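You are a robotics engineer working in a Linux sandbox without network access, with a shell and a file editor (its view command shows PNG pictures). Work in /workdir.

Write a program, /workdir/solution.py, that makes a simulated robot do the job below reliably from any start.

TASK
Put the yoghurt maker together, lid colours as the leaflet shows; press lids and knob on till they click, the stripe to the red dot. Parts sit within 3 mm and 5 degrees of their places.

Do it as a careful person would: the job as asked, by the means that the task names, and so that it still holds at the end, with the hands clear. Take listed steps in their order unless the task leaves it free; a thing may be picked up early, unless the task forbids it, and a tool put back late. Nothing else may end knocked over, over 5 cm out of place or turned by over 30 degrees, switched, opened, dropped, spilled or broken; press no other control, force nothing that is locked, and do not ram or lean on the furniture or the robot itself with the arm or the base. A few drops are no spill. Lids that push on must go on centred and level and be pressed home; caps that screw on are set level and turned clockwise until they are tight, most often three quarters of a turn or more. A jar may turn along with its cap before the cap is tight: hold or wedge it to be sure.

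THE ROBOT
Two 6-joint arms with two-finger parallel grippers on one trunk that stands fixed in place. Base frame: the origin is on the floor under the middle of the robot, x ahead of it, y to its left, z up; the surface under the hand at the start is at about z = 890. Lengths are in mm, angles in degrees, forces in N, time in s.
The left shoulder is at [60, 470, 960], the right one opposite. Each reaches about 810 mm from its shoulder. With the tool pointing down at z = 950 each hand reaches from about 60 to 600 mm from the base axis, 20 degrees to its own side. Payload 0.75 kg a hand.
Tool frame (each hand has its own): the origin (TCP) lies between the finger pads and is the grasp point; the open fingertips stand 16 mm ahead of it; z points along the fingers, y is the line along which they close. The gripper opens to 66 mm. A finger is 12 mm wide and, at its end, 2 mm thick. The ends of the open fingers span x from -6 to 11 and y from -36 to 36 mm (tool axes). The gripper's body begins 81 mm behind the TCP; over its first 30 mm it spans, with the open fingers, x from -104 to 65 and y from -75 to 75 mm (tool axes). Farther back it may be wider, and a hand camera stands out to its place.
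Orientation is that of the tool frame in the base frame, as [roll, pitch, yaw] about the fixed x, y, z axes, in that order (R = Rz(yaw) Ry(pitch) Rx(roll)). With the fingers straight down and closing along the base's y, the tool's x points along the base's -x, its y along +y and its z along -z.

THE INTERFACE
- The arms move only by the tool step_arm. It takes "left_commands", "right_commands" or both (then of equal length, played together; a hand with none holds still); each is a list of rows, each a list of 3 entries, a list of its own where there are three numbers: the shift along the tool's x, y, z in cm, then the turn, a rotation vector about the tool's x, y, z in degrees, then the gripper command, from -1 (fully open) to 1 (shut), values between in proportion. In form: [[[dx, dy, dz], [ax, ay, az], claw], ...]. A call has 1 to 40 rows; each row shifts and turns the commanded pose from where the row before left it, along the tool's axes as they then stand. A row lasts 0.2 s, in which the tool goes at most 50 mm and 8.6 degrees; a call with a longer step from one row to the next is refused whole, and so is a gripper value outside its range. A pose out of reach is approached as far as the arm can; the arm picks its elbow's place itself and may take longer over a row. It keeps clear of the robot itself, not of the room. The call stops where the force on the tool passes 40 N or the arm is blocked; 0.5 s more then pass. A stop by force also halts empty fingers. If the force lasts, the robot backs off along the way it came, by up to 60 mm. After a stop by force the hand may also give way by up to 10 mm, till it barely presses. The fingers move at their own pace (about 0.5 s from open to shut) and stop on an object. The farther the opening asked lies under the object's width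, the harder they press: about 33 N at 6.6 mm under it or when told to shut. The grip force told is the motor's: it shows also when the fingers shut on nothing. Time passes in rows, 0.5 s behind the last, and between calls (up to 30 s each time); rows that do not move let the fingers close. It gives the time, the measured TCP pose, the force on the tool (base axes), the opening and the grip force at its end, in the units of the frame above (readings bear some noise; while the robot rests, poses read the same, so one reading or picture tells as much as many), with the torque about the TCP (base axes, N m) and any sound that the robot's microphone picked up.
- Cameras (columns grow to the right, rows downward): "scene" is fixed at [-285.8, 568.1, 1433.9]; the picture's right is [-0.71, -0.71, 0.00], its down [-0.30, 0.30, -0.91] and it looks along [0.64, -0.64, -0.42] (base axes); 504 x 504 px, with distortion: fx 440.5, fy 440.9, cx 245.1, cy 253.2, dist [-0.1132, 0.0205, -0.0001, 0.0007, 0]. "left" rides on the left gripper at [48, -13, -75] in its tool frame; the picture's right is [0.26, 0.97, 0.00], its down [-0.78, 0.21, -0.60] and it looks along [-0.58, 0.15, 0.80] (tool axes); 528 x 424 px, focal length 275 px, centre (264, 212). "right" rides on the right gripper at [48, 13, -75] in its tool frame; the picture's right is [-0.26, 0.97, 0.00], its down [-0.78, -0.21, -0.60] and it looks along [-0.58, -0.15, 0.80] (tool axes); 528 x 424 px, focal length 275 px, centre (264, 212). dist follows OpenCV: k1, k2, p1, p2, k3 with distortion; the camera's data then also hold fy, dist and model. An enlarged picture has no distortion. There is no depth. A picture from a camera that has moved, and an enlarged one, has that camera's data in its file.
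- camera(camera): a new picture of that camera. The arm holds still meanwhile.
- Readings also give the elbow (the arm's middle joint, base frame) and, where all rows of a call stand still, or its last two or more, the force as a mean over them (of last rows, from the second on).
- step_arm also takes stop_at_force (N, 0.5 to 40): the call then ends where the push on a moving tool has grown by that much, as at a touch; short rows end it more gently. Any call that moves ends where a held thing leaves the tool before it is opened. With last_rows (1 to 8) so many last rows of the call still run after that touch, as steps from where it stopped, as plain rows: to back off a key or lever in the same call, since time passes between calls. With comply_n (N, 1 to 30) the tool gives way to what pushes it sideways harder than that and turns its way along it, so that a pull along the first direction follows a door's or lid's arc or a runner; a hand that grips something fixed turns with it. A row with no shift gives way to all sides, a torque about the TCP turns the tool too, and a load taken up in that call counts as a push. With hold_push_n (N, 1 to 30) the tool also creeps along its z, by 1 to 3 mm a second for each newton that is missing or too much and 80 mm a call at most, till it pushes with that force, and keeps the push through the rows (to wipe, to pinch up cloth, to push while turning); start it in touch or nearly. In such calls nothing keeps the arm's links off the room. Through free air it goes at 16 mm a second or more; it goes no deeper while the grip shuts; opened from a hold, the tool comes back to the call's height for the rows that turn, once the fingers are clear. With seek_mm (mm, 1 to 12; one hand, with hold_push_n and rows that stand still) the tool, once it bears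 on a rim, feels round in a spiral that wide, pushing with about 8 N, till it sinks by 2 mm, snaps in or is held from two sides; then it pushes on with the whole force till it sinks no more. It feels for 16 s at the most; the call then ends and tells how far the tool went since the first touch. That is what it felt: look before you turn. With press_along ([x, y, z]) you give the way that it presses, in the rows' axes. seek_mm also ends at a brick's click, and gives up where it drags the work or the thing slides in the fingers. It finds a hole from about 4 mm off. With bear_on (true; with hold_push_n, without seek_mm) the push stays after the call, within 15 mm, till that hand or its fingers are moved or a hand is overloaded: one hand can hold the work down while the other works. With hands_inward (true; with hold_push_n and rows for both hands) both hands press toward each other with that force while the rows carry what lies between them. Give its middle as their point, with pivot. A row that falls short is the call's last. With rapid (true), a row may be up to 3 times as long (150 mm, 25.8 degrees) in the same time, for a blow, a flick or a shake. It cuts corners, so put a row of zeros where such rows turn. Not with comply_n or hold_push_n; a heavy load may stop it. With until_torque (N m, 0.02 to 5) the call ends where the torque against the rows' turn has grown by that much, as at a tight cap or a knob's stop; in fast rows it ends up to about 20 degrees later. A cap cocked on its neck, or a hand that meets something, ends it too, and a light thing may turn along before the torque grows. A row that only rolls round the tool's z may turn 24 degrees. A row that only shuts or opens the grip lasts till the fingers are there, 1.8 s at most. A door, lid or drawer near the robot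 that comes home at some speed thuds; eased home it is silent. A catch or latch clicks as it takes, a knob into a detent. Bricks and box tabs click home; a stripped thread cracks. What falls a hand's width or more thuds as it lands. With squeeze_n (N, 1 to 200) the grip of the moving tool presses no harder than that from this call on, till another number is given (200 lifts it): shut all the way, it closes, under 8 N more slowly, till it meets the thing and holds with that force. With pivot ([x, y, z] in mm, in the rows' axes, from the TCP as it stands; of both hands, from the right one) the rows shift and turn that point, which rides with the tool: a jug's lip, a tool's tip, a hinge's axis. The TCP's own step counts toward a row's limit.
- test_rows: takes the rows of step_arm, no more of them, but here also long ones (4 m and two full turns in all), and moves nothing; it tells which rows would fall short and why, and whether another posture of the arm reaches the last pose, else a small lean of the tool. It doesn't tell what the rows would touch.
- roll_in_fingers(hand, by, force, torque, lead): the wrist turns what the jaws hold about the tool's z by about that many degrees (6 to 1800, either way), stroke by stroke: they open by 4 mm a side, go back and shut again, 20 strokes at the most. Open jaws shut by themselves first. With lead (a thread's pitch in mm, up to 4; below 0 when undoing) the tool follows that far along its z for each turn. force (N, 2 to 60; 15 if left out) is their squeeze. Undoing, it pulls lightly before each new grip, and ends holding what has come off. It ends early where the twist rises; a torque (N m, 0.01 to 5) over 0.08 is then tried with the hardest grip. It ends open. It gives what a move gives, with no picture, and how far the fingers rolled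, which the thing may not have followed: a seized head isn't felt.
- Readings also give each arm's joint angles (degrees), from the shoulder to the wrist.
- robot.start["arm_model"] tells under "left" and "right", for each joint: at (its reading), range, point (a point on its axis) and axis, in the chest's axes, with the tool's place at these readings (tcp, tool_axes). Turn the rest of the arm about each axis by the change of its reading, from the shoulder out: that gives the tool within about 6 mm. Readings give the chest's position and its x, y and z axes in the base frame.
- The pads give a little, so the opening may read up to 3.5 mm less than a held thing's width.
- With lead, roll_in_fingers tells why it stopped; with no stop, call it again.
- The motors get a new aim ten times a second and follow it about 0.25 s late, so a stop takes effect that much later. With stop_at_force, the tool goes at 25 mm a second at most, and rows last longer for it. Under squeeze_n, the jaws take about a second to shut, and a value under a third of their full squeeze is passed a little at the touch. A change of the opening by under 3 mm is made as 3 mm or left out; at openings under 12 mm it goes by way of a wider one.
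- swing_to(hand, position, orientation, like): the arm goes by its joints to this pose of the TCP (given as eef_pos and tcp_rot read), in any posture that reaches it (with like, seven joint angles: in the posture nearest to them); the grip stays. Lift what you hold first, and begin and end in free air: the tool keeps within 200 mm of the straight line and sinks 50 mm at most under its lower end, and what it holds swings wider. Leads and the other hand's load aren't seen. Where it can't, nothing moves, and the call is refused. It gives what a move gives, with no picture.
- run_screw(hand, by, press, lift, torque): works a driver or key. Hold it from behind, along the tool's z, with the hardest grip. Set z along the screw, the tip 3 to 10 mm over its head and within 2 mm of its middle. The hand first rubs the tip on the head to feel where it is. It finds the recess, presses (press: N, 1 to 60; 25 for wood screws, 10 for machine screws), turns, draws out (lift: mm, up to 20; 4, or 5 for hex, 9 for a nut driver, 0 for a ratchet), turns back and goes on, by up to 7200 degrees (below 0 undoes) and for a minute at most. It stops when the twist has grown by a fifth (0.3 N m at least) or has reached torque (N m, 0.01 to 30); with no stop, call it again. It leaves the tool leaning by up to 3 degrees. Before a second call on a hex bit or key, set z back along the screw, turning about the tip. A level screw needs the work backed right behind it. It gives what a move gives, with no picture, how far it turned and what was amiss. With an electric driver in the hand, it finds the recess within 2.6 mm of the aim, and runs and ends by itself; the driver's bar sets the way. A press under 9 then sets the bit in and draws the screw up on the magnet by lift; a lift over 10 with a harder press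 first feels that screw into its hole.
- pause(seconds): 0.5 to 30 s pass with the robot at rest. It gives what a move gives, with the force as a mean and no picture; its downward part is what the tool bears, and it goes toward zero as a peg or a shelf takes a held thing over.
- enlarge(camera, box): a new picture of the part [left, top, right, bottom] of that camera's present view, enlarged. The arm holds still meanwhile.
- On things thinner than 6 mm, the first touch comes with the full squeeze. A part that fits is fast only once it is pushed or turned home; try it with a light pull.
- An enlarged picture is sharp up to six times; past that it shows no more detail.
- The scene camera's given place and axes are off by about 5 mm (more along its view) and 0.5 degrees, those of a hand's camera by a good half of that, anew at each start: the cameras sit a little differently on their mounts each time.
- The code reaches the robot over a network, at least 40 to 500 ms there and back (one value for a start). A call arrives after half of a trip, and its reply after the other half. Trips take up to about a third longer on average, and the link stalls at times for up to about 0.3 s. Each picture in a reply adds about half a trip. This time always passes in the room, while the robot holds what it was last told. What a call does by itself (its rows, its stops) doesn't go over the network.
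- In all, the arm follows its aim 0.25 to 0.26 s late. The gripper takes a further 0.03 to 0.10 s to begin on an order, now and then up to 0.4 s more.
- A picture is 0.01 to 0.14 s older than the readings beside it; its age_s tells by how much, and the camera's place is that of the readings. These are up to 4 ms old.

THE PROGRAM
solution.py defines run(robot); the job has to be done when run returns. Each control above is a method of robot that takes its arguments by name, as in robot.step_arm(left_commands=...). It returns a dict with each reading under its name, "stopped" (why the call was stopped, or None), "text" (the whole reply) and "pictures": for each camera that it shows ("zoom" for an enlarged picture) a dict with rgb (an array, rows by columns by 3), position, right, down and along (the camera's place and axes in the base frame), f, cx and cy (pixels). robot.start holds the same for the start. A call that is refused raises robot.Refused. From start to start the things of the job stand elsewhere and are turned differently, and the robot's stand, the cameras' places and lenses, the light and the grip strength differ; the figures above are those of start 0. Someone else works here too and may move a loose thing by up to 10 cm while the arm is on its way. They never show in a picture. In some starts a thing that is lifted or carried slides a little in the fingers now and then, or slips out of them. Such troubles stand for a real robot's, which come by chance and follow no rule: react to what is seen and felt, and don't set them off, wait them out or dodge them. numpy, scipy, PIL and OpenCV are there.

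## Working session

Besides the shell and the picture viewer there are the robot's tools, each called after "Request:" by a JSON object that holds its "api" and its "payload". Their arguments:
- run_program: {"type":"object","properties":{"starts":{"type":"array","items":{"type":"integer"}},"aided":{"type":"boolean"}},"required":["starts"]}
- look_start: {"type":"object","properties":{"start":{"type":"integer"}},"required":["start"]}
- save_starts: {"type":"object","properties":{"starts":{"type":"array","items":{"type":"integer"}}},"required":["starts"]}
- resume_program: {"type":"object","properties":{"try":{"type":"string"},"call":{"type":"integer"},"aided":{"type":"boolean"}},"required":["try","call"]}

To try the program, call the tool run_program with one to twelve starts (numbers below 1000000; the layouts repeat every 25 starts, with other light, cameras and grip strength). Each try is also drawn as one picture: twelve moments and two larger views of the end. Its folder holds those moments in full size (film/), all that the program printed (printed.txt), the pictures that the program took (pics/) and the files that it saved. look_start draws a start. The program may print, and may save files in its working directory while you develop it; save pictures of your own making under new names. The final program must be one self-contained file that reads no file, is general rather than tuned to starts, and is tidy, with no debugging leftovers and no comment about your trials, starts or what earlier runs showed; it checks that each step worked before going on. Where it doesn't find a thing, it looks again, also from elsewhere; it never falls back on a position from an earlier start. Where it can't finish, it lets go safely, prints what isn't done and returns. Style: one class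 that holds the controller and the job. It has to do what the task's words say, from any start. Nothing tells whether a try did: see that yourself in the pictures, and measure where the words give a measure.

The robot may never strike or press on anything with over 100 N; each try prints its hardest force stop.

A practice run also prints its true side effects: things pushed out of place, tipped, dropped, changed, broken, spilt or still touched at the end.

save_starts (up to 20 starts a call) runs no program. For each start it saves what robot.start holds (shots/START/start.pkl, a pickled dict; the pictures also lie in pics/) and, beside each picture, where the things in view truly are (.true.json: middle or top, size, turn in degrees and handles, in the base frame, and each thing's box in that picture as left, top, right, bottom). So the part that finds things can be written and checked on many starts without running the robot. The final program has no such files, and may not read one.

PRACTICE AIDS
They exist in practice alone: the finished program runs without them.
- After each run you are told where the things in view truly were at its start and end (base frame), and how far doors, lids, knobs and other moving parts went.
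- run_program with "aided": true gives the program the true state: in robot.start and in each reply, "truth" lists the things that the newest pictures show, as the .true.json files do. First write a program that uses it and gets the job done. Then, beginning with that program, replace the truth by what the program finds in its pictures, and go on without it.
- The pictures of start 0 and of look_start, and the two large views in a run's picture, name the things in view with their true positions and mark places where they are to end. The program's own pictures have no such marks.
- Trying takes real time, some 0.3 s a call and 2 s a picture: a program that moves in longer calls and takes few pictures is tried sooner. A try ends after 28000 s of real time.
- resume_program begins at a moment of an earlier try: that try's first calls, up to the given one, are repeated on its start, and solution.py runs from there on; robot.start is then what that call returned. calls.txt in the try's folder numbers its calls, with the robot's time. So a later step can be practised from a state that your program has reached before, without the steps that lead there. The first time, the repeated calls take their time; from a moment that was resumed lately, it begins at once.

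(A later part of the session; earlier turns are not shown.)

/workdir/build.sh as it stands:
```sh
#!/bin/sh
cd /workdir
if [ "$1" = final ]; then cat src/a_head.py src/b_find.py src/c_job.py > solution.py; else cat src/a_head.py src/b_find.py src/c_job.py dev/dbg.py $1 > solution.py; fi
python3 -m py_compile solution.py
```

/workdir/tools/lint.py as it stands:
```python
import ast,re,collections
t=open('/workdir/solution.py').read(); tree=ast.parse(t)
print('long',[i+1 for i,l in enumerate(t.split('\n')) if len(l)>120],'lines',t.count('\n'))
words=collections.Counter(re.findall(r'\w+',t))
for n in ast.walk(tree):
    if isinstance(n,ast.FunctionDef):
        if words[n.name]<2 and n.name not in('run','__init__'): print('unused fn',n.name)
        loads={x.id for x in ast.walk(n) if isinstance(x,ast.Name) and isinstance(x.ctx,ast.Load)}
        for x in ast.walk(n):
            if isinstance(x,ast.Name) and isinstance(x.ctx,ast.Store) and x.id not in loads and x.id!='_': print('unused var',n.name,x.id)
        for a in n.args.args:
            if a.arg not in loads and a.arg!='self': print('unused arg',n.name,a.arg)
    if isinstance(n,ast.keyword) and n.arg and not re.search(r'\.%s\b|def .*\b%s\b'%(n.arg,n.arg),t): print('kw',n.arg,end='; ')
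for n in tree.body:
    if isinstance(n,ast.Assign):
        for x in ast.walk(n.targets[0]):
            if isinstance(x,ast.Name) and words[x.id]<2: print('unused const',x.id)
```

Request:
{"api": "run_program", "payload": {"starts": [235,234,229,219,240,241,242,245,246,247,248,249], "aided": true}}

```text
start 235: the program ran to its end; ended at 1226 s after 573 calls; force stops 1, the hardest at 40 N; side effects: none; picture: runs/037_start235/film.png
truly, at the start (base frame, mm): yoghurt maker base middle [571.0, -70.0, 913.0], turned -93.0 degrees; yoghurt jar middle [675.0, -265.0, 928.0], turned -90.0 degrees; yoghurt jar middle [665.0, -339.0, 928.0], turned -106.0 degrees; yoghurt jar middle [677.0, -455.0, 928.0], turned -113.0 degrees; yoghurt jar middle [595.0, -265.0, 928.0], turned -90.0 degrees; yoghurt jar middle [595.0, -350.0, 928.0], turned -90.0 degrees; yoghurt jar middle [595.0, -435.0, 928.0], turned -90.0 degrees; yoghurt jar middle [515.0, -265.0, 928.0], turned -90.0 degrees; yoghurt maker cover middle [597.0, 213.0, 948.0], turned -91.0 degrees; red jar lid middle [428.0, 305.0, 900.0], turned -91.0 degrees; orange jar lid middle [435.0, -265.0, 900.0], turned -90.0 degrees; yellow jar lid middle [426.0, 125.0, 900.0], turned -91.0 degrees; green jar lid middle [435.0, -435.0, 900.0], turned -90.0 degrees; blue jar lid middle [515.0, -435.0, 900.0], turned -90.0 degrees; purple jar lid middle [436.0, 199.0, 900.0], turned 30.0 degrees; black jar lid middle [435.0, -350.0, 900.0], turned -90.0 degrees
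truly, at the end (base frame, mm): yoghurt maker base middle [453.0, -57.0, 913.0], turned -87.0 degrees; yoghurt jar middle [422.0, -94.0, 960.0], turned -61.0 degrees; yoghurt jar middle [487.0, -128.0, 960.0], turned -78.0 degrees; yoghurt jar middle [419.0, -24.0, 960.0], turned -63.0 degrees; yoghurt jar middle [547.0, -88.0, 960.0], turned -71.0 degrees; yoghurt jar middle [479.0, 16.0, 960.0], turned -54.0 degrees; yoghurt jar middle [543.0, -17.0, 960.0], turned -50.0 degrees; yoghurt jar middle [482.0, -56.0, 960.0], turned -71.0 degrees; yoghurt maker cover middle [483.0, -58.0, 981.0], turned -117.0 degrees; red jar lid middle [422.0, -94.0, 991.0], turned -117.0 degrees; orange jar lid middle [487.0, -128.0, 991.0], turned -83.0 degrees; yellow jar lid middle [547.0, -88.0, 991.0], turned -126.0 degrees; green jar lid middle [543.0, -17.0, 991.0], turned -79.0 degrees; blue jar lid middle [479.0, 16.0, 991.0], turned -74.0 degrees; purple jar lid middle [419.0, -24.0, 991.0], turned 5.0 degrees; black jar lid middle [482.0, -56.0, 991.0], turned -78.0 degrees
the yellow lid: the part had moved
The yoghurt maker is put together.

start 234: the program ran to its end; ended at 1041 s after 580 calls; force stops 0; side effects: none; picture: runs/037_start234/film.png
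truly, at the start (base frame, mm): yoghurt maker base middle [516.0, -12.0, 913.0], turned -90.0 degrees; yoghurt jar middle [625.0, -215.0, 928.0], turned -90.0 degrees; yoghurt jar middle [615.0, -288.0, 928.0], turned 20.0 degrees; yoghurt jar middle [782.0, -406.0, 924.0], turned -131.0 degrees; yoghurt jar middle [533.0, -205.0, 928.0], turned 176.0 degrees; yoghurt jar middle [545.0, -300.0, 928.0], turned -90.0 degrees; yoghurt jar middle [545.0, -385.0, 928.0], turned -90.0 degrees; yoghurt jar middle [465.0, -215.0, 928.0], turned -90.0 degrees; yoghurt maker cover middle [544.0, 275.0, 948.0], turned -88.0 degrees; red jar lid middle [371.0, 359.0, 900.0], turned -88.0 degrees; orange jar lid middle [385.0, -215.0, 900.0], turned -90.0 degrees; yellow jar lid middle [377.0, 179.0, 900.0], turned -88.0 degrees; green jar lid middle [385.0, -385.0, 900.0], turned -90.0 degrees; blue jar lid middle [465.0, -385.0, 900.0], turned -90.0 degrees; purple jar lid middle [374.0, 269.0, 900.0], turned -88.0 degrees; black jar lid middle [370.0, -286.0, 900.0], turned -167.0 degrees
truly, at the end (base frame, mm): yoghurt maker base middle [435.0, -37.0, 913.0], turned -86.0 degrees; yoghurt jar middle [471.0, -105.0, 960.0], turned -73.0 degrees; yoghurt jar middle [400.0, -3.0, 960.0], turned 56.0 degrees; yoghurt jar middle [406.0, -74.0, 960.0], turned -87.0 degrees; yoghurt jar middle [530.0, -65.0, 960.0], turned -173.0 degrees; yoghurt jar middle [460.0, 38.0, 960.0], turned -53.0 degrees; yoghurt jar middle [525.0, 7.0, 960.0], turned -54.0 degrees; yoghurt jar middle [465.0, -34.0, 960.0], turned -74.0 degrees; yoghurt maker cover middle [467.0, -35.0, 981.0], turned -117.0 degrees; red jar lid middle [406.0, -74.0, 991.0], turned -112.0 degrees; orange jar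 lid middle [471.0, -105.0, 991.0], turned -82.0 degrees; yellow jar lid middle [530.0, -65.0, 991.0], turned -123.0 degrees; green jar lid middle [525.0, 7.0, 991.0], turned -77.0 degrees; blue jar lid middle [460.0, 38.0, 991.0], turned -69.0 degrees; purple jar lid middle [400.0, -3.0, 991.0], turned -110.0 degrees; black jar lid middle [465.0, -34.0, 991.0], turned -153.0 degrees
jar 2: the part is not where it was seen
The yoghurt maker is put together.

start 229: the program ran to its end; ended at 1194 s after 562 calls; force stops 0; side effects: none; picture: runs/037_start229/film.png
truly, at the start (base frame, mm): yoghurt maker base middle [469.0, -11.0, 913.0], turned -95.0 degrees; yoghurt jar middle [640.0, -216.0, 928.0], turned 8.0 degrees; yoghurt jar middle [625.0, -300.0, 928.0], turned -90.0 degrees; yoghurt jar middle [625.0, -385.0, 928.0], turned -90.0 degrees; yoghurt jar middle [553.0, -210.0, 928.0], turned -36.0 degrees; yoghurt jar middle [545.0, -300.0, 928.0], turned -90.0 degrees; yoghurt jar middle [545.0, -385.0, 928.0], turned -90.0 degrees; yoghurt jar middle [465.0, -215.0, 928.0], turned -90.0 degrees; yoghurt maker cover middle [555.0, 300.0, 948.0], turned -85.0 degrees; red jar lid middle [393.0, 391.0, 900.0], turned 104.0 degrees; orange jar lid middle [385.0, -215.0, 900.0], turned -90.0 degrees; yellow jar lid middle [393.0, 195.0, 900.0], turned -85.0 degrees; green jar lid middle [385.0, -385.0, 900.0], turned -90.0 degrees; blue jar lid middle [474.0, -395.0, 900.0], turned 17.0 degrees; purple jar lid middle [385.0, 285.0, 900.0], turned -85.0 degrees; black jar lid middle [386.0, -280.0, 900.0], turned 0.0 degrees
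truly, at the end (base frame, mm): yoghurt maker base middle [435.0, -40.0, 913.0], turned -87.0 degrees; yoghurt jar middle [404.0, -77.0, 960.0], turned 33.0 degrees; yoghurt jar middle [468.0, -110.0, 960.0], turned -66.0 degrees; yoghurt jar middle [400.0, -5.0, 960.0], turned -46.0 degrees; yoghurt jar middle [529.0, -71.0, 960.0], turned -24.0 degrees; yoghurt jar middle [460.0, 34.0, 960.0], turned -59.0 degrees; yoghurt jar middle [525.0, 1.0, 960.0], turned -55.0 degrees; yoghurt jar middle [465.0, -37.0, 960.0], turned -72.0 degrees; yoghurt maker cover middle [464.0, -39.0, 981.0], turned -118.0 degrees; red jar lid middle [404.0, -77.0, 991.0], turned 79.0 degrees; orange jar lid middle [468.0, -110.0, 991.0], turned -79.0 degrees; yellow jar lid middle [529.0, -71.0, 991.0], turned -121.0 degrees; green jar lid middle [525.0, 1.0, 991.0], turned -78.0 degrees; blue jar lid middle [460.0, 34.0, 991.0], turned 35.0 degrees; purple jar lid middle [400.0, -5.0, 991.0], turned -107.0 degrees; black jar lid middle [465.0, -37.0, 991.0], turned 14.0 degrees
drawing the base near: the part is not where it was seen
The yoghurt maker is put together.

start 219: the program ran to its end; ended at 1014 s after 575 calls; force stops 0; side effects: none; picture: runs/037_start219/film.png
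truly, at the start (base frame, mm): yoghurt maker base middle [492.0, -22.0, 913.0], turned -90.0 degrees; yoghurt jar middle [646.0, -226.0, 928.0], turned 35.0 degrees; yoghurt jar middle [644.0, -305.0, 928.0], turned -84.0 degrees; yoghurt jar middle [797.0, -404.0, 924.0], turned -120.0 degrees; yoghurt jar middle [545.0, -215.0, 928.0], turned -90.0 degrees; yoghurt jar middle [526.0, -300.0, 928.0], turned -170.0 degrees; yoghurt jar middle [545.0, -385.0, 928.0], turned -90.0 degrees; yoghurt jar middle [465.0, -215.0, 928.0], turned -90.0 degrees; yoghurt maker cover middle [548.0, 284.0, 948.0], turned -85.0 degrees; red jar lid middle [375.0, 369.0, 900.0], turned 41.0 degrees; orange jar lid middle [385.0, -215.0, 900.0], turned -90.0 degrees; yellow jar lid middle [386.0, 180.0, 900.0], turned -85.0 degrees; green jar lid middle [385.0, -385.0, 900.0], turned -90.0 degrees; blue jar lid middle [465.0, -385.0, 900.0], turned -90.0 degrees; purple jar lid middle [372.0, 287.0, 900.0], turned -170.0 degrees; black jar lid middle [370.0, -291.0, 900.0], turned 104.0 degrees
truly, at the end (base frame, mm): yoghurt maker base middle [441.0, -46.0, 913.0], turned -87.0 degrees; yoghurt jar middle [474.0, -116.0, 960.0], turned 53.0 degrees; yoghurt jar middle [406.0, -12.0, 960.0], turned -52.0 degrees; yoghurt jar middle [411.0, -83.0, 960.0], turned -80.0 degrees; yoghurt jar middle [535.0, -77.0, 960.0], turned -77.0 degrees; yoghurt jar middle [467.0, 28.0, 960.0], turned -138.0 degrees; yoghurt jar middle [531.0, -5.0, 960.0], turned -55.0 degrees; yoghurt jar middle [472.0, -44.0, 960.0], turned -77.0 degrees; yoghurt maker cover middle [471.0, -45.0, 981.0], turned -116.0 degrees; red jar lid middle [411.0, -83.0, 991.0], turned 14.0 degrees; orange jar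 lid middle [474.0, -116.0, 991.0], turned -82.0 degrees; yellow jar lid middle [535.0, -77.0, 991.0], turned -120.0 degrees; green jar lid middle [531.0, -5.0, 991.0], turned -79.0 degrees; blue jar lid middle [467.0, 28.0, 991.0], turned -73.0 degrees; purple jar lid middle [406.0, -12.0, 991.0], turned 170.0 degrees; black jar lid middle [472.0, -44.0, 991.0], turned 116.0 degrees
jar 3: the part is not where it was seen
The yoghurt maker is put together.

start 240: the program ran to its end; ended at 1200 s after 608 calls; force stops 0; side effects: none; picture: runs/037_start240/film.png
truly, at the start (base frame, mm): yoghurt maker base middle [522.0, -22.0, 913.0], turned -87.0 degrees; yoghurt jar middle [625.0, -215.0, 928.0], turned -90.0 degrees; yoghurt jar middle [625.0, -300.0, 928.0], turned -90.0 degrees; yoghurt jar middle [735.0, -391.0, 924.0], turned 18.0 degrees; yoghurt jar middle [545.0, -215.0, 928.0], turned -90.0 degrees; yoghurt jar middle [545.0, -300.0, 928.0], turned -90.0 degrees; yoghurt jar middle [545.0, -385.0, 928.0], turned -90.0 degrees; yoghurt jar middle [465.0, -215.0, 928.0], turned -90.0 degrees; yoghurt maker cover middle [537.0, 285.0, 948.0], turned -89.0 degrees; red jar lid middle [369.0, 364.0, 900.0], turned -126.0 degrees; orange jar lid middle [385.0, -215.0, 900.0], turned -90.0 degrees; yellow jar lid middle [369.0, 191.0, 900.0], turned -89.0 degrees; green jar lid middle [385.0, -385.0, 900.0], turned -90.0 degrees; blue jar lid middle [465.0, -385.0, 900.0], turned -90.0 degrees; purple jar lid middle [367.0, 281.0, 900.0], turned -89.0 degrees; black jar lid middle [385.0, -300.0, 900.0], turned -90.0 degrees
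truly, at the end (base frame, mm): yoghurt maker base middle [433.0, -43.0, 913.0], turned -86.0 degrees; yoghurt jar middle [469.0, -112.0, 960.0], turned -73.0 degrees; yoghurt jar middle [397.0, -10.0, 960.0], turned -53.0 degrees; yoghurt jar middle [403.0, -82.0, 960.0], turned 60.0 degrees; yoghurt jar middle [527.0, -72.0, 960.0], turned -77.0 degrees; yoghurt jar middle [457.0, 31.0, 960.0], turned -58.0 degrees; yoghurt jar middle [522.0, 0.0, 960.0], turned -55.0 degrees; yoghurt jar middle [463.0, -41.0, 960.0], turned -73.0 degrees; yoghurt maker cover middle [464.0, -42.0, 981.0], turned -119.0 degrees; red jar lid middle [403.0, -82.0, 991.0], turned -150.0 degrees; orange jar lid middle [469.0, -112.0, 991.0], turned -82.0 degrees; yellow jar lid middle [527.0, -72.0, 991.0], turned -123.0 degrees; green jar lid middle [522.0, 0.0, 991.0], turned -77.0 degrees; blue jar lid middle [457.0, 31.0, 991.0], turned -72.0 degrees; purple jar lid middle [397.0, -10.0, 991.0], turned -111.0 degrees; black jar lid middle [463.0, -41.0, 991.0], turned -75.0 degrees
jar 0: the right arm stopped: stopped in row 7 (right hand): the held thing left the tool; the commanded pose is now the measured one
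The yoghurt maker is put together.

start 241: the program ran to its end; ended at 1127 s after 607 calls; force stops 0; side effects: none; picture: runs/037_start241/film.png
truly, at the start (base frame, mm): yoghurt maker base middle [562.0, -61.0, 913.0], turned -89.0 degrees; yoghurt jar middle [675.0, -265.0, 928.0], turned -90.0 degrees; yoghurt jar middle [675.0, -350.0, 928.0], turned -90.0 degrees; yoghurt jar middle [774.0, -470.0, 924.0], turned -156.0 degrees; yoghurt jar middle [611.0, -266.0, 928.0], turned -90.0 degrees; yoghurt jar middle [595.0, -350.0, 928.0], turned -90.0 degrees; yoghurt jar middle [595.0, -435.0, 928.0], turned -90.0 degrees; yoghurt jar middle [532.0, -265.0, 928.0], turned 159.0 degrees; yoghurt maker cover middle [588.0, 218.0, 948.0], turned -90.0 degrees; red jar lid middle [412.0, 295.0, 900.0], turned 163.0 degrees; orange jar lid middle [435.0, -265.0, 900.0], turned -90.0 degrees; yellow jar lid middle [419.0, 127.0, 900.0], turned -90.0 degrees; green jar lid middle [435.0, -435.0, 900.0], turned -90.0 degrees; blue jar lid middle [515.0, -435.0, 900.0], turned -90.0 degrees; purple jar lid middle [418.0, 217.0, 900.0], turned -90.0 degrees; black jar lid middle [435.0, -350.0, 900.0], turned -90.0 degrees
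truly, at the end (base frame, mm): yoghurt maker base middle [444.0, -56.0, 913.0], turned -87.0 degrees; yoghurt jar middle [478.0, -126.0, 960.0], turned -70.0 degrees; yoghurt jar middle [410.0, -21.0, 960.0], turned -50.0 degrees; yoghurt jar middle [414.0, -93.0, 960.0], turned -109.0 degrees; yoghurt jar middle [538.0, -87.0, 960.0], turned -70.0 degrees; yoghurt jar middle [470.0, 17.0, 960.0], turned -52.0 degrees; yoghurt jar middle [534.0, -15.0, 960.0], turned -50.0 degrees; yoghurt jar middle [475.0, -55.0, 960.0], turned 178.0 degrees; yoghurt maker cover middle [475.0, -55.0, 981.0], turned -116.0 degrees; red jar lid middle [414.0, -93.0, 991.0], turned 139.0 degrees; orange jar lid middle [478.0, -126.0, 991.0], turned -84.0 degrees; yellow jar lid middle [538.0, -87.0, 991.0], turned -114.0 degrees; green jar lid middle [534.0, -15.0, 991.0], turned -79.0 degrees; blue jar lid middle [470.0, 17.0, 991.0], turned -61.0 degrees; purple jar lid middle [410.0, -21.0, 991.0], turned -111.0 degrees; black jar lid middle [475.0, -55.0, 991.0], turned -67.0 degrees
The yoghurt maker is put together.

start 242: the program ran to its end; ended at 1045 s after 578 calls; force stops 0; side effects: none; picture: runs/037_start242/film.png
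truly, at the start (base frame, mm): yoghurt maker base middle [530.0, -112.0, 913.0], turned -95.0 degrees; yoghurt jar middle [625.0, -315.0, 928.0], turned -90.0 degrees; yoghurt jar middle [625.0, -400.0, 928.0], turned -90.0 degrees; yoghurt jar middle [622.0, -504.0, 928.0], turned -144.0 degrees; yoghurt jar middle [553.0, -294.0, 928.0], turned -180.0 degrees; yoghurt jar middle [545.0, -400.0, 928.0], turned -90.0 degrees; yoghurt jar middle [545.0, -485.0, 928.0], turned -90.0 degrees; yoghurt jar middle [461.0, -334.0, 928.0], turned -32.0 degrees; yoghurt maker cover middle [555.0, 180.0, 948.0], turned -90.0 degrees; red jar lid middle [385.0, 270.0, 900.0], turned -90.0 degrees; orange jar lid middle [385.0, -315.0, 900.0], turned -90.0 degrees; yellow jar lid middle [385.0, 90.0, 900.0], turned -90.0 degrees; green jar lid middle [367.0, -460.0, 900.0], turned -6.0 degrees; blue jar lid middle [465.0, -485.0, 900.0], turned -90.0 degrees; purple jar lid middle [385.0, 180.0, 900.0], turned -90.0 degrees; black jar lid middle [381.0, -381.0, 900.0], turned -92.0 degrees
truly, at the end (base frame, mm): yoghurt maker base middle [429.0, -91.0, 913.0], turned -89.0 degrees; yoghurt jar middle [397.0, -128.0, 960.0], turned -59.0 degrees; yoghurt jar middle [461.0, -162.0, 960.0], turned -64.0 degrees; yoghurt jar middle [396.0, -55.0, 960.0], turned -90.0 degrees; yoghurt jar middle [522.0, -124.0, 960.0], turned -163.0 degrees; yoghurt jar middle [458.0, -18.0, 960.0], turned -50.0 degrees; yoghurt jar middle [521.0, -53.0, 960.0], turned -46.0 degrees; yoghurt jar middle [460.0, -91.0, 960.0], turned -6.0 degrees; yoghurt maker cover middle [460.0, -90.0, 981.0], turned -114.0 degrees; red jar lid middle [397.0, -128.0, 991.0], turned -120.0 degrees; orange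 jar lid middle [461.0, -162.0, 991.0], turned -85.0 degrees; yellow jar lid middle [522.0, -124.0, 991.0], turned -130.0 degrees; green jar lid middle [521.0, -53.0, 991.0], turned -3.0 degrees; blue jar lid middle [458.0, -18.0, 991.0], turned -75.0 degrees; purple jar lid middle [396.0, -55.0, 991.0], turned -116.0 degrees; black jar lid middle [460.0, -91.0, 991.0], turned -80.0 degrees
The yoghurt maker is put together.

start 245: the program ran to its end; ended at 917 s after 511 calls; force stops 0; side effects: none; picture: runs/037_start245/film.png
truly, at the start (base frame, mm): yoghurt maker base middle [471.0, 1.0, 913.0], turned -91.0 degrees; yoghurt jar middle [625.0, -215.0, 928.0], turned -90.0 degrees; yoghurt jar middle [627.0, -327.0, 928.0], turned 133.0 degrees; yoghurt jar middle [727.0, -445.0, 924.0], turned -4.0 degrees; yoghurt jar middle [545.0, -215.0, 928.0], turned -90.0 degrees; yoghurt jar middle [545.0, -300.0, 928.0], turned -90.0 degrees; yoghurt jar middle [545.0, -385.0, 928.0], turned -90.0 degrees; yoghurt jar middle [465.0, -215.0, 928.0], turned -90.0 degrees; yoghurt maker cover middle [555.0, 280.0, 948.0], turned -90.0 degrees; red jar lid middle [385.0, 370.0, 900.0], turned -90.0 degrees; orange jar lid middle [385.0, -215.0, 900.0], turned -90.0 degrees; yellow jar lid middle [385.0, 190.0, 900.0], turned -90.0 degrees; green jar lid middle [401.0, -391.0, 900.0], turned 0.0 degrees; blue jar lid middle [465.0, -385.0, 900.0], turned -90.0 degrees; purple jar lid middle [385.0, 280.0, 900.0], turned -90.0 degrees; black jar lid middle [385.0, -300.0, 900.0], turned -90.0 degrees
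truly, at the end (base frame, mm): yoghurt maker base middle [417.0, -23.0, 913.0], turned -87.0 degrees; yoghurt jar middle [451.0, -93.0, 960.0], turned -70.0 degrees; yoghurt jar middle [382.0, 11.0, 960.0], turned 175.0 degrees; yoghurt jar middle [387.0, -61.0, 960.0], turned 45.0 degrees; yoghurt jar middle [510.0, -53.0, 960.0], turned -75.0 degrees; yoghurt jar middle [506.0, 19.0, 960.0], turned -61.0 degrees; yoghurt jar middle [442.0, 51.0, 960.0], turned -46.0 degrees; yoghurt jar middle [447.0, -21.0, 960.0], turned -73.0 degrees; yoghurt maker cover middle [447.0, -22.0, 981.0], turned -120.0 degrees; red jar lid middle [387.0, -61.0, 991.0], turned -116.0 degrees; orange jar lid middle [451.0, -93.0, 991.0], turned -78.0 degrees; yellow jar lid middle [510.0, -53.0, 991.0], turned -127.0 degrees; green jar lid middle [506.0, 19.0, 991.0], turned 16.0 degrees; blue jar lid middle [442.0, 51.0, 991.0], turned -69.0 degrees; purple jar lid middle [382.0, 11.0, 991.0], turned -113.0 degrees; black jar lid middle [447.0, -21.0, 992.0], turned -74.0 degrees
jar 1: the part had moved
The yoghurt maker is put together.

start 246: the program ran to its end; ended at 1055 s after 560 calls; force stops 0; side effects: none; picture: runs/037_start246/film.png
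truly, at the start (base frame, mm): yoghurt maker base middle [514.0, -5.0, 913.0], turned -85.0 degrees; yoghurt jar middle [625.0, -215.0, 928.0], turned -90.0 degrees; yoghurt jar middle [625.0, -300.0, 928.0], turned -90.0 degrees; yoghurt jar middle [645.0, -401.0, 928.0], turned -42.0 degrees; yoghurt jar middle [560.0, -198.0, 928.0], turned 92.0 degrees; yoghurt jar middle [545.0, -300.0, 928.0], turned -90.0 degrees; yoghurt jar middle [547.0, -401.0, 928.0], turned 36.0 degrees; yoghurt jar middle [483.0, -194.0, 928.0], turned -43.0 degrees; yoghurt maker cover middle [544.0, 270.0, 948.0], turned 177.0 degrees; red jar lid middle [385.0, 370.0, 900.0], turned -90.0 degrees; orange jar lid middle [385.0, -215.0, 900.0], turned -90.0 degrees; yellow jar lid middle [385.0, 190.0, 900.0], turned -90.0 degrees; green jar lid middle [385.0, -385.0, 900.0], turned -90.0 degrees; blue jar lid middle [465.0, -385.0, 900.0], turned -90.0 degrees; purple jar lid middle [385.0, 280.0, 900.0], turned -90.0 degrees; black jar lid middle [385.0, -300.0, 900.0], turned -90.0 degrees
truly, at the end (base frame, mm): yoghurt maker base middle [418.0, -28.0, 913.0], turned -84.0 degrees; yoghurt jar middle [389.0, -67.0, 960.0], turned -63.0 degrees; yoghurt jar middle [456.0, -96.0, 960.0], turned -64.0 degrees; yoghurt jar middle [382.0, 5.0, 960.0], turned 8.0 degrees; yoghurt jar middle [513.0, -53.0, 960.0], turned 107.0 degrees; yoghurt jar middle [439.0, 48.0, 960.0], turned -55.0 degrees; yoghurt jar middle [447.0, -25.0, 960.0], turned 77.0 degrees; yoghurt jar middle [506.0, 19.0, 960.0], turned -28.0 degrees; yoghurt maker cover middle [447.0, -26.0, 981.0], turned 147.0 degrees; red jar lid middle [389.0, -67.0, 991.0], turned -115.0 degrees; orange jar lid middle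 [456.0, -96.0, 991.0], turned -79.0 degrees; yellow jar lid middle [513.0, -53.0, 991.0], turned -126.0 degrees; green jar lid middle [506.0, 19.0, 991.0], turned -74.0 degrees; blue jar lid middle [439.0, 48.0, 991.0], turned -69.0 degrees; purple jar lid middle [382.0, 5.0, 991.0], turned -112.0 degrees; black jar lid middle [447.0, -25.0, 991.0], turned -73.0 degrees
The yoghurt maker is put together.

start 247: the program ran to its end; ended at 1110 s after 557 calls; force stops 0; side effects: none; picture: runs/037_start247/film.png
truly, at the start (base frame, mm): yoghurt maker base middle [509.0, -70.0, 913.0], turned -90.0 degrees; yoghurt jar middle [625.0, -265.0, 928.0], turned -90.0 degrees; yoghurt jar middle [625.0, -350.0, 928.0], turned -90.0 degrees; yoghurt jar middle [731.0, -436.0, 924.0], turned 60.0 degrees; yoghurt jar middle [545.0, -265.0, 928.0], turned -90.0 degrees; yoghurt jar middle [559.0, -333.0, 928.0], turned -81.0 degrees; yoghurt jar middle [536.0, -446.0, 928.0], turned -11.0 degrees; yoghurt jar middle [465.0, -265.0, 928.0], turned -90.0 degrees; yoghurt maker cover middle [538.0, 225.0, 948.0], turned -91.0 degrees; red jar lid middle [378.0, 329.0, 900.0], turned 56.0 degrees; orange jar lid middle [385.0, -265.0, 900.0], turned -90.0 degrees; yellow jar lid middle [367.0, 137.0, 900.0], turned -91.0 degrees; green jar lid middle [369.0, -418.0, 900.0], turned -96.0 degrees; blue jar lid middle [443.0, -461.0, 900.0], turned -80.0 degrees; purple jar lid middle [353.0, 248.0, 900.0], turned -106.0 degrees; black jar lid middle [385.0, -350.0, 900.0], turned -90.0 degrees
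truly, at the end (base frame, mm): yoghurt maker base middle [452.0, -60.0, 913.0], turned -88.0 degrees; yoghurt jar middle [485.0, -131.0, 960.0], turned -71.0 degrees; yoghurt jar middle [418.0, -25.0, 960.0], turned -51.0 degrees; yoghurt jar middle [421.0, -97.0, 960.0], turned 102.0 degrees; yoghurt jar middle [545.0, -93.0, 960.0], turned -75.0 degrees; yoghurt jar middle [480.0, 13.0, 960.0], turned -60.0 degrees; yoghurt jar middle [483.0, -59.0, 960.0], turned 26.0 degrees; yoghurt jar middle [544.0, -20.0, 960.0], turned -53.0 degrees; yoghurt maker cover middle [483.0, -59.0, 981.0], turned -115.0 degrees; red jar lid middle [421.0, -97.0, 991.0], turned 29.0 degrees; orange jar lid middle [485.0, -131.0, 991.0], turned -84.0 degrees; yellow jar lid middle [545.0, -93.0, 991.0], turned -117.0 degrees; green jar lid middle [544.0, -20.0, 991.0], turned -92.0 degrees; blue jar lid middle [480.0, 13.0, 991.0], turned -64.0 degrees; purple jar lid middle [418.0, -25.0, 991.0], turned -126.0 degrees; black jar lid middle [483.0, -59.0, 991.0], turned -90.0 degrees
jar 0: the part had moved
The yoghurt maker is put together.

start 248: the program ran to its end; ended at 1052 s after 546 calls; force stops 0; side effects: none; picture: runs/037_start248/film.png
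truly, at the start (base frame, mm): yoghurt maker base middle [508.0, -11.0, 913.0], turned -94.0 degrees; yoghurt jar middle [625.0, -215.0, 928.0], turned -90.0 degrees; yoghurt jar middle [625.0, -300.0, 928.0], turned -90.0 degrees; yoghurt jar middle [645.0, -405.0, 928.0], turned 72.0 degrees; yoghurt jar middle [545.0, -215.0, 928.0], turned -90.0 degrees; yoghurt jar middle [545.0, -300.0, 928.0], turned -90.0 degrees; yoghurt jar middle [545.0, -385.0, 928.0], turned -90.0 degrees; yoghurt jar middle [465.0, -215.0, 928.0], turned -90.0 degrees; yoghurt maker cover middle [540.0, 276.0, 948.0], turned -88.0 degrees; red jar lid middle [378.0, 369.0, 900.0], turned 31.0 degrees; orange jar lid middle [385.0, -215.0, 900.0], turned -90.0 degrees; yellow jar lid middle [373.0, 180.0, 900.0], turned -88.0 degrees; green jar lid middle [385.0, -385.0, 900.0], turned -90.0 degrees; blue jar lid middle [465.0, -385.0, 900.0], turned -90.0 degrees; purple jar lid middle [370.0, 270.0, 900.0], turned -88.0 degrees; black jar lid middle [385.0, -300.0, 900.0], turned -90.0 degrees
truly, at the end (base frame, mm): yoghurt maker base middle [428.0, -34.0, 913.0], turned -86.0 degrees; yoghurt jar middle [398.0, -71.0, 960.0], turned -64.0 degrees; yoghurt jar middle [462.0, -103.0, 960.0], turned -64.0 degrees; yoghurt jar middle [393.0, 0.0, 960.0], turned 122.0 degrees; yoghurt jar middle [522.0, -64.0, 960.0], turned -77.0 degrees; yoghurt jar middle [454.0, 40.0, 960.0], turned -56.0 degrees; yoghurt jar middle [518.0, 8.0, 960.0], turned -53.0 degrees; yoghurt jar middle [459.0, -32.0, 960.0], turned -75.0 degrees; yoghurt maker cover middle [460.0, -32.0, 981.0], turned -118.0 degrees; red jar lid middle [398.0, -71.0, 991.0], turned 6.0 degrees; orange jar lid middle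 [462.0, -103.0, 991.0], turned -79.0 degrees; yellow jar lid middle [522.0, -64.0, 991.0], turned -124.0 degrees; green jar lid middle [518.0, 9.0, 992.0], turned -76.0 degrees; blue jar lid middle [454.0, 40.0, 991.0], turned -69.0 degrees; purple jar lid middle [393.0, 0.0, 991.0], turned -109.0 degrees; black jar lid middle [459.0, -32.0, 991.0], turned -75.0 degrees
The yoghurt maker is put together.

start 249: the program ran to its end; ended at 1068 s after 560 calls; force stops 0; side effects: none; picture: runs/037_start249/film.png
truly, at the start (base frame, mm): yoghurt maker base middle [538.0, -18.0, 913.0], turned -90.0 degrees; yoghurt jar middle [617.0, -216.0, 928.0], turned -90.0 degrees; yoghurt jar middle [617.0, -282.0, 928.0], turned 0.0 degrees; yoghurt jar middle [609.0, -401.0, 928.0], turned 62.0 degrees; yoghurt jar middle [537.0, -216.0, 928.0], turned -90.0 degrees; yoghurt jar middle [537.0, -301.0, 928.0], turned -90.0 degrees; yoghurt jar middle [537.0, -386.0, 928.0], turned -90.0 degrees; yoghurt jar middle [459.0, -198.0, 928.0], turned 29.0 degrees; yoghurt maker cover middle [545.0, 258.0, 948.0], turned -91.0 degrees; red jar lid middle [377.0, 352.0, 900.0], turned -91.0 degrees; orange jar lid middle [377.0, -216.0, 900.0], turned -90.0 degrees; yellow jar lid middle [373.0, 172.0, 900.0], turned -91.0 degrees; green jar lid middle [377.0, -386.0, 900.0], turned -90.0 degrees; blue jar lid middle [457.0, -386.0, 900.0], turned -90.0 degrees; purple jar lid middle [374.0, 276.0, 900.0], turned -171.0 degrees; black jar lid middle [377.0, -301.0, 900.0], turned -90.0 degrees
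truly, at the end (base frame, mm): yoghurt maker base middle [436.0, -41.0, 913.0], turned -86.0 degrees; yoghurt jar middle [406.0, -78.0, 960.0], turned -66.0 degrees; yoghurt jar middle [471.0, -111.0, 960.0], turned 22.0 degrees; yoghurt jar middle [401.0, -8.0, 960.0], turned 109.0 degrees; yoghurt jar middle [531.0, -71.0, 960.0], turned -77.0 degrees; yoghurt jar middle [462.0, 33.0, 960.0], turned -57.0 degrees; yoghurt jar middle [527.0, 1.0, 960.0], turned -54.0 degrees; yoghurt jar middle [467.0, -39.0, 960.0], turned 42.0 degrees; yoghurt maker cover middle [466.0, -40.0, 981.0], turned -119.0 degrees; red jar lid middle [406.0, -78.0, 991.0], turned -115.0 degrees; orange jar lid middle [471.0, -111.0, 991.0], turned -80.0 degrees; yellow jar lid middle [531.0, -71.0, 991.0], turned -128.0 degrees; green jar lid middle [527.0, 1.0, 991.0], turned -78.0 degrees; blue jar lid middle [462.0, 33.0, 991.0], turned -71.0 degrees; purple jar lid middle [401.0, -8.0, 991.0], turned 168.0 degrees; black jar lid middle [467.0, -39.0, 991.0], turned -76.0 degrees
The yoghurt maker is put together.
```

```bash
cd /workdir && grep -n -m1 -B10 -A6 "stopped in row" runs/037_start235/log.txt | cut -c1-260; for r in runs/037_*; do echo "$r $(awk '/== the knob/{p=1} /== the cover/{p=0} p' $r/log.txt | grep -E "measure|spot" | sed -E 's/.*measure knob +(True|False) \[ *[-0-9.]+ +[-0-9.]+ +([-0-9.]+) *\].*/\1:\2/; s/.*spot//' | tr '\n' ' ') falses: $(grep -c 'measure.*False' $r/log.txt)"; done; grep -h "measure.*False" runs/037_*/log.txt | cut -c1-200
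```

```text
267-[389 808]  release foot [542.08 -18.15 993.34]
268-[391 812]  roomiest tried 6 up [ 0.64  0.   -0.77] az-radial -36
269-[393 828]  hover [541.78 -19.21 998.  ] calls 2 miss [-0.48  0.76] h 39.2 tilt 40 
270-[394 828]  base (array([480.5 , -56.54, 936.  ]), 2.5, array([-0., -0.])) 0.79 ('TRUE', array([483.98, -55.95]), 2.0)
271-[394 828]  measure lid  True [541.46 -17.86 996.64] d [-0.31  1.35 -1.36] 0.76 0.81 0.81 0.80 TRUE n jar lid [544.0, -19.0] yaw -80.0 tilt 0 z [985.0, 998.0]
272-[394 828]  spot [62.57 36.03] -2.474258608493351
273-[395 831]  grip 0.0 moved [0.05 0.28 1.14]
274-[398 849]  hover [541.46 -17.86 996.64] calls 3 miss [0.03 0.84] h 12.7 tilt 40 
275-[399 851]  lower right none calls 1 above 2.4 miss [-0.06  0.77] F [-13.7, -12.3, -3.3]
276-[400 855]   press moved [ 0.71  0.27 -1.06] F [-7.3, -7.9, 17.7] False
277:[401 856]   TEXT step_arm ['heard: snap', 'stops so far: 1, the hardest at 40 N', 'stopped in row 4 (right hand): the force on the tool passed its limit at 40 N (the readings are from after the stop); the commanded pose is now the measured one']
278-[402 857]   TEXT step_arm ['stops so far: 1, the hardest at 40 N']
279-[402 857]   press moved [ 0.75 -0.21 -0.4 ] F [-11.7, -10.0, -7.7] True
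280-[403 860]   TEXT step_arm ['stops so far: 1, the hardest at 40 N']
281-[404 862]   TEXT step_arm ['stops so far: 1, the hardest at 40 N']
282-[404 862] == the red lid
283-[405 863]   TEXT swing_to ['stops so far: 1, the hardest at 40 N']
runs/037_start219 True:915.45 True:918.74 True:919.43 True:946.87  [-142.18    0.04] 0.2935963588100643  falses: 4
runs/037_start229 True:918.76 True:919.81 True:920.19 True:945.82  [-140.08   -0.12] -0.3407764705623375  falses: 4
runs/037_start234 True:914.28 True:919.16 True:920.85 True:948.51  [-142.34    0.04] -358.55667094411126  falses: 4
runs/037_start235 True:915.35 True:918.8 True:919.67 True:945.54  [-139.74   -0.4 ] -1.008487244254826  falses: 0
runs/037_start240 True:916.47 True:917.35 True:916.65 True:946.69  [-141.08   -0.14] 0.2753633611665398  falses: 0
runs/037_start241 True:917.57 True:919.92 True:919.47 True:943.95  [-139.8    -0.12] -0.9813501738859003  falses: 0
runs/037_start242 True:916.88 True:917.15 True:918.55 True:948.22  [-140.14   -0.24] -0.7035068165855817  falses: 0
runs/037_start245 True:918.49 True:918.79 True:919.22 True:947.58  [-140.43   -0.16] 0.20574108678784642  falses: 0
runs/037_start246 True:915.3 True:915.89 True:918.59 True:947.35  [-140.28   -0.08] -0.7797578243924219  falses: 0
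runs/037_start247 True:920.11 True:922.89 True:921.76 True:947.1  [-142.29    0.07] 0.05232495282142313  falses: 0
runs/037_start248 True:919.88 True:921.24 True:921.18 True:946.77  [-140.23    0.09] 0.8541348820220556  falses: 0
runs/037_start249 True:921.64 True:923.62 True:922.49 True:948.09  [-142.22   -0.17] 0.5246115411524466  falses: 0
[158 270]  measure yoghurt jar  False [ 643. -306.  962.] d [0. 0. 0.]  TRUE ghurt jar [645.0, -227.0] yaw 35.0 tilt 0 z [894.0, 962.0]
[160 272]  measure yoghurt jar  False [ 643. -306.  962.] d [0. 0. 0.]  TRUE ghurt jar [645.0, -227.0] yaw 35.0 tilt 0 z [894.0, 962.0]
[162 274]  measure yoghurt jar  False [ 643. -306.  962.] d [0. 0. 0.]  TRUE ghurt jar [645.0, -227.0] yaw 35.0 tilt 0 z [894.0, 962.0]
[164 276]  measure yoghurt jar  False [ 643. -306.  962.] d [0. 0. 0.]  TRUE ghurt jar [645.0, -227.0] yaw 35.0 tilt 0 z [894.0, 962.0]
[15 32]  measure base  False [496.97 -14.07 936.  ] d [0. 0. 0.]  TRUE aker base [546.0, -17.0] yaw -94.0 tilt 0 z [890.0, 936.0]
[17 34]  measure base  False [496.97 -14.07 936.  ] d [0. 0. 0.]  TRUE aker base [546.0, -17.0] yaw -94.0 tilt 0 z [890.0, 936.0]
[19 37]  measure base  False [496.97 -14.07 936.  ] d [0. 0. 0.]  TRUE aker base [546.0, -17.0] yaw -94.0 tilt 0 z [890.0, 936.0]
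[21 40]  measure base  False [496.97 -14.07 936.  ] d [0. 0. 0.]  TRUE aker base [546.0, -17.0] yaw -94.0 tilt 0 z [890.0, 936.0]
[114 208]  measure yoghurt jar  False [ 542. -307.  962.] d [0. 0. 0.]  TRUE ghurt jar [615.0, -288.0] yaw 20.0 tilt 0 z [894.0, 962.0]
[116 210]  measure yoghurt jar  False [ 542. -307.  962.] d [0. 0. 0.]  TRUE ghurt jar [615.0, -288.0] yaw 20.0 tilt 0 z [894.0, 962.0]
[118 211]  measure yoghurt jar  False [ 542. -307.  962.] d [0. 0. 0.]  TRUE ghurt jar [615.0, -288.0] yaw 20.0 tilt 0 z [894.0, 962.0]
[120 213]  measure yoghurt jar  False [ 542. -307.  962.] d [0. 0. 0.] 0.18 0.20 0.22 0.23 TRUE ghurt jar [615.0, -288.0] yaw 20.0 tilt 0 z [894.0, 962.0]
```

```bash
cd /workdir && for r in runs/02[2-9]_* runs/03*; do [ -f $r/printed.txt ] && grep -H -v "put together" $r/printed.txt; done | sed -E 's#runs/([0-9]+)_start([0-9]+)/printed.txt#\1_\2#' | cut -c1-110 | awk -F: '{k=$2; gsub(/jar [0-9]/,"jar",k); gsub(/the [a-z]+ lid/,"lid",k); key=k":"$3":"$5; c[key]++; w[key]=w[key]" "$1} END{for(k in c) print c[k],k,"|",substr(w[k],1,130)}' | sort -rn | head -40; grep -l "left the" runs/*/printed.txt | while read f; do echo "$f $(grep 'left the' $f | cut -c1-70| tr '\n' '|')"; done
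```

```text
28 jar: the part is not where it was seen: |  026_0 026_0 026_0 026_0 026_0 026_0 026_0 026_4 027_9 027_9 027_9 027_9 030_1 030_1 030_1 031_2 036_235 036_235 036_235 036_235 0
22 jar: the place is beyond the reach of the right arm: |  027_11 027_12 027_7 027_9 030_3 030_3 030_3 030_3 031_10 031_10 031_10 031_10 031_10 031_10 031_10 031_10 031_5 031_5 031_5 031_5
19 jar: dropped on purpose: |  030_3 030_3 030_3 031_10 031_2 031_2 031_2 031_2 031_2 031_5 031_5 033_1 033_1 033_1 033_1 033_5 033_5 033_5 033_5
18 jar: no jar is in sight: |  026_0 026_0 026_0 027_9 027_9 027_9 027_9 027_9 027_9 030_1 030_1 030_1 030_1 030_1 030_3 031_5 036_232 036_235
15 lid: the fingers met something on their way down: |  027_0 027_0 027_0 027_0 027_0 027_0 027_0 027_0 028_8 028_8 028_8 028_8 028_8 028_8 028_8
12 the knob: the part is not where it was seen: |  027_8 027_8 027_8 027_8 027_8 027_8 027_8 032_14 032_14 032_14 034_125 036_231
9 gave up on jar:: |  026_0 027_12 027_7 027_9 030_1 030_3 031_10 031_5 036_235
8 jar: the part is not seen in the fingers: |  027_7 027_7 027_7 027_7 027_7 027_7 030_1 030_1
8 Not fitted: 1 of the jars, 7 of the lids, the knob, the cover: |  026_0 027_12 027_7 027_9 030_3 031_10 031_5 036_235
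6 the knob: the knob did not click: |  026_3 026_3 026_3 026_3 026_3 027_8
6 jar: the right arm stopped: the held thing left the tool; the command |  034_117 034_122 036_231 036_232 036_232 037_240
6 jar: the right arm stopped: the force on the tool passed its limit at  |  027_12 027_12 027_12 027_12 027_12 027_7
5 jar: the base had moved: |  034_119 035_118 035_119 035_119 035_119
5 drawing the base near: the part is not where it was seen: |  028_0 034_119 034_123 036_227 037_229
5 drawing the base near: the fingers shut to 60.6 mm: |  028_0 028_0 028_0 028_0 028_0
4 the cover: no cover is in sight: |  036_234 036_234 036_234 036_234
4 lid: the part is not where it was seen: |  028_8 032_0 032_16 034_120
4 jar: the part had moved: |  034_117 036_231 037_245 037_247
3 the knob: the fingers did not shut on the part: |  036_219 036_229 036_229
3 the cover: the part is not where it was seen: |  036_234 036_234 036_234
3 jar: the right arm stopped: the held thing left the tool; the commanded |  026_0 027_9 030_3
3 jar: the right arm stopped: the force on the tool passed its limit at |  027_12 027_12 036_237
3 Not fitted: 7 of the lids, the knob, the cover: |  031_2 033_1 033_5
2 lid: the part had moved: |  035_125 037_235
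2 lid: the lid did not come down on the middle of its jar: |  027_8 027_8
2 jar: the jar did not sit in its well: |  034_118 035_118
2 gave up on lid:: |  027_0 028_8
1 the knob: no knob is in sight: |  032_14
1 the cover: the cover does not sit on the base: |  036_234
1 lid: the place is beyond the reach of the left arm: |  034_123
1 jar: the right arm stopped: the held thing left the tool; the commande |  027_12
1 gave up on the knob:: |  027_8
1 gave up on the cover:: |  036_234
1 gave up on drawing the base near:: |  028_0
1 drawing the base near: the fingers shut to 61.0 mm: |  028_0
1 drawing the base near: the fingers shut to 60.8 mm: |  028_0
1 Not fitted: the knob, the cover: |  027_8
1 Not fitted: the cover: |  036_234
1 Not fitted: 7 of the jars, 7 of the lids, the knob, the cover: |  028_0
1 Not fitted: 6 of the lids, the knob, the cover: |  028_8
runs/018_start0/printed.txt the knob: the right arm stopped: stopped in row 4 (right hand): the he|the knob: the right arm stopped: stopped in row 4 (right hand): the he|
runs/020_start1/printed.txt jar 1: the right arm stopped: stopped in row 8 (right hand): the held |jar 2: the right arm stopped: stopped in row 7 (right hand): the held |
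runs/020_start3/printed.txt the green lid: the right arm stopped: stopped in row 3 (right hand): t|
runs/026_start0/printed.txt jar 5: the right arm stopped: stopped in row 7 (right hand): the held |
runs/027_start12/printed.txt jar 5: the right arm stopped: stopped in row 7 (right hand): the held |
runs/027_start9/printed.txt jar 3: the right arm stopped: stopped in row 8 (right hand): the held |
runs/030_start3/printed.txt jar 4: the right arm stopped: stopped in row 7 (right hand): the held |
runs/034_start117/printed.txt jar 5: the right arm stopped: stopped in row 9 (right hand): the held |
runs/034_start122/printed.txt jar 3: the right arm stopped: stopped in row 8 (right hand): the held |
runs/036_start231/printed.txt jar 2: the right arm stopped: stopped in row 6 (right hand): the held |
runs/036_start232/printed.txt jar 5: the right arm stopped: stopped in row 8 (right hand): the held |jar 4: the right arm stopped: stopped in row 7 (right hand): the held |
runs/037_start240/printed.txt jar 0: the right arm stopped: stopped in row 7 (right hand): the held |
```

```bash
cd /workdir && grep -E "==|SETBACK|survey|NEWPLACE|measure yoghurt" runs/036_start232/log.txt | awk '/SETBACK/{p=1} /lid$/{p=0} p' | cut -c1-250 | head -40; echo; grep -E "==|SETBACK|survey|NEWPLACE|measure yoghurt" runs/037_start240/log.txt | awk '/SETBACK/{p=1} /jar 2/{p=0} p' | cut -c1-250 | head -8
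```

```text
[199 400] !! SETBACK RuntimeError: the right arm stopped: stopped in row 8 (right hand): the held thing left the tool; the commanded pose is now the measured one
[214 425] survey right {'green': [(387, -392)], 'black': [(387, -307)], 'orange': [(387, -222)], 'blue': [(453, -390)], 'knob': [(451, -309)], 'jar': [(507, -420, 'L')]}
[217 437]  measure yoghurt jar LYING 336 True [ 512. -418.  944.] d [5. 2. 0.]  TRUE ghurt jar [503.0, -412.0] yaw 65.0 tilt 90 z [886.0, 952.0]
[219 440]  measure yoghurt jar LYING 336 True [ 511. -418.  944.] d [-1.  0.  0.]  TRUE ghurt jar [503.0, -412.0] yaw 65.0 tilt 90 z [886.0, 952.0]
[226 469]   #NEWPLACE yoghurt jar [507.0, -409.0, 930.0] 67.0 88
[239 508]  measure yoghurt jar  True [ 553.15 -325.68  961.59] d [-0.02 -1.99 -0.41] 0.60 0.61 0.60 0.60 TRUE ghurt jar [549.0, -320.0] yaw 123.0 tilt 0 z [894.0, 962.0]
[241 511]  measure yoghurt jar  True [ 553.17 -325.57  960.92] d [ 0.02  0.11 -0.68] 0.60 0.61 0.61 0.60 TRUE ghurt jar [549.0, -320.0] yaw 123.0 tilt 0 z [894.0, 962.0]
[259 546]  measure yoghurt jar  True [ 468.78 -115.65  994.28] d [-1.22 -1.54  2.37] 0.77 0.77 0.77 0.76 TRUE ghurt jar [464.0, -110.0] yaw 148.0 tilt 0 z [926.0, 994.0]
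[259 546] == jar 4
[271 567] survey right {'orange': [(389, -222)], 'blue': [(454, -389)], 'black': [(388, -308)], 'green': [(388, -393)], 'knob': [(452, -308)], 'jar': []}
[271 567] !! SETBACK RuntimeError: no jar is in sight
[284 596] survey right {'blue': [(454, -390)], 'orange': [(388, -223)], 'green': [(388, -393)], 'black': [(389, -308)], 'knob': [(452, -309)], 'jar': [(777, -431)]}
[287 606]  measure yoghurt jar  True [ 785.29 -430.24  951.47] d [  8.29   0.76 -10.53] 0.46 0.53 0.55 0.55 TRUE ghurt jar [784.0, -423.0] yaw 87.0 tilt 0 z [890.0, 958.0]
[289 608]  measure yoghurt jar  True [ 783.44 -431.06  954.32] d [-1.85 -0.82  2.86] 0.54 0.47 0.45 0.44 TRUE ghurt jar [784.0, -423.0] yaw 87.0 tilt 0 z [890.0, 958.0]
[312 656]  measure yoghurt jar  True [ 552.59 -324.2   961.08] d [ 0.87 -0.67 -0.92] 0.61 0.62 0.61 0.61 TRUE ghurt jar [549.0, -318.0] yaw 100.0 tilt 0 z [894.0, 962.0]
[314 659]  measure yoghurt jar  True [ 553.04 -324.14  960.57] d [ 0.44  0.06 -0.51] 0.61 0.61 0.61 0.61 TRUE ghurt jar [549.0, -318.0] yaw 100.0 tilt 0 z [894.0, 962.0]
[320 673]   #NEWPLACE yoghurt jar [575.0, -380.0, 919.0] 21.0 90
[320 673] !! SETBACK RuntimeError: the right arm stopped: stopped in row 7 (right hand): the held thing left the tool; the commanded pose is now the measured one
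[335 698] survey right {'blue': [(453, -390)], 'green': [(387, -392)], 'black': [(387, -307)], 'orange': [(387, -222)], 'knob': [(451, -309)], 'jar': [(579, -390, 'L')]}
[338 709]  measure yoghurt jar LYING 292 True [ 579. -384.  944.] d [0. 6. 0.]  TRUE ghurt jar [575.0, -380.0] yaw 21.0 tilt 90 z [889.0, 950.0]
[340 711]  measure yoghurt jar LYING 292 True [ 579. -384.  944.] d [0. 0. 0.]  TRUE ghurt jar [575.0, -380.0] yaw 21.0 tilt 90 z [889.0, 950.0]
[347 738]   #NEWPLACE yoghurt jar [577.0, -380.0, 929.0] 25.0 89
[360 776]  measure yoghurt jar  True [ 550.25 -326.92  961.71] d [-2.69 -1.99 -0.29] 0.62 0.62 0.62 0.62 TRUE ghurt jar [546.0, -321.0] yaw -166.0 tilt 0 z [894.0, 962.0]
[362 778]  measure yoghurt jar  True [ 550.38 -326.9   960.96] d [ 0.12  0.02 -0.75] 0.62 0.62 0.62 0.62 TRUE ghurt jar [546.0, -321.0] yaw -166.0 tilt 0 z [894.0, 962.0]
[380 815]  measure yoghurt jar  True [404.52 -82.11 993.99] d [-1.11 -0.59  2.  ] 0.74 0.74 0.74 0.73 TRUE ghurt jar [399.0, -77.0] yaw -134.0 tilt 0 z [926.0, 994.0]

[77 160] !! SETBACK RuntimeError: the right arm stopped: stopped in row 7 (right hand): the held thing left the tool; the commanded pose is now the measured one
[92 183] survey right {'blue': [(466, -384)], 'green': [(386, -384)], 'black': [(385, -299)], 'orange': [(385, -214)], 'knob': [(475, -274)], 'jar': [(546, -298), (546, -383), (626, -298), (546, -213), (625, -213), (477, -217), (733, -389)]}
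[95 194]  measure yoghurt jar  True [ 477.79 -217.14  962.08] d [ 0.79 -0.14  0.08] 0.71 0.71 0.71 0.70 TRUE ghurt jar [476.0, -219.0] yaw -88.0 tilt 0 z [894.0, 962.0]
[97 196]  measure yoghurt jar  True [ 477.78 -217.29  962.22] d [-0.01 -0.15  0.14] 0.68 0.68 0.68 0.67 TRUE ghurt jar [476.0, -219.0] yaw -88.0 tilt 0 z [894.0, 962.0]
[116 228]  measure yoghurt jar  True [463.42 -40.1  992.8 ] d [-1.62 -0.64  2.23] 0.77 0.78 0.77 0.77 TRUE ghurt jar [462.0, -41.0] yaw -73.0 tilt 0 z [926.0, 994.0]
[116 228] == jar 1
[119 235]  measure yoghurt jar  True [ 546.62 -383.06  961.65] d [ 0.62 -0.06 -0.35] 0.72 0.72 0.72 0.72 TRUE ghurt jar [545.0, -385.0] yaw -90.0 tilt 0 z [894.0, 962.0]
[121 237]  measure yoghurt jar  True [ 546.68 -383.32  961.44] d [ 0.06 -0.25 -0.22] 0.76 0.76 0.76 0.75 TRUE ghurt jar [545.0, -385.0] yaw -90.0 tilt 0 z [894.0, 962.0]
```

```bash
cd /workdir && ./build.sh final && python3 tools/lint.py | cut -c1-60 && rm -rf src_038 && cp -r src src_038 && cp solution.py dev/final_038.py && grep -n -i -E "open\(|pickle|truth|debug|start [0-9]|trial|earlier" solution.py; grep -n "print(" solution.py
```

```text
long [] lines 1507
kw endpoint; kw key; kw key; kw indexing; kw borderType; kw 
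437:def drift_of_print(before, after, shaft, yaw):
1416:        entry += drift_of_print(from_afar, self.look(arm), entry - 8 * UP, arm.base.yaw)
1465:                print(f'{what}: {setback}')
1497:            print(failure)
1503:        print('Not fitted: ' + ', '.join(self.undone()) if self.undone() else 'The yoghurt maker is put together.')
```

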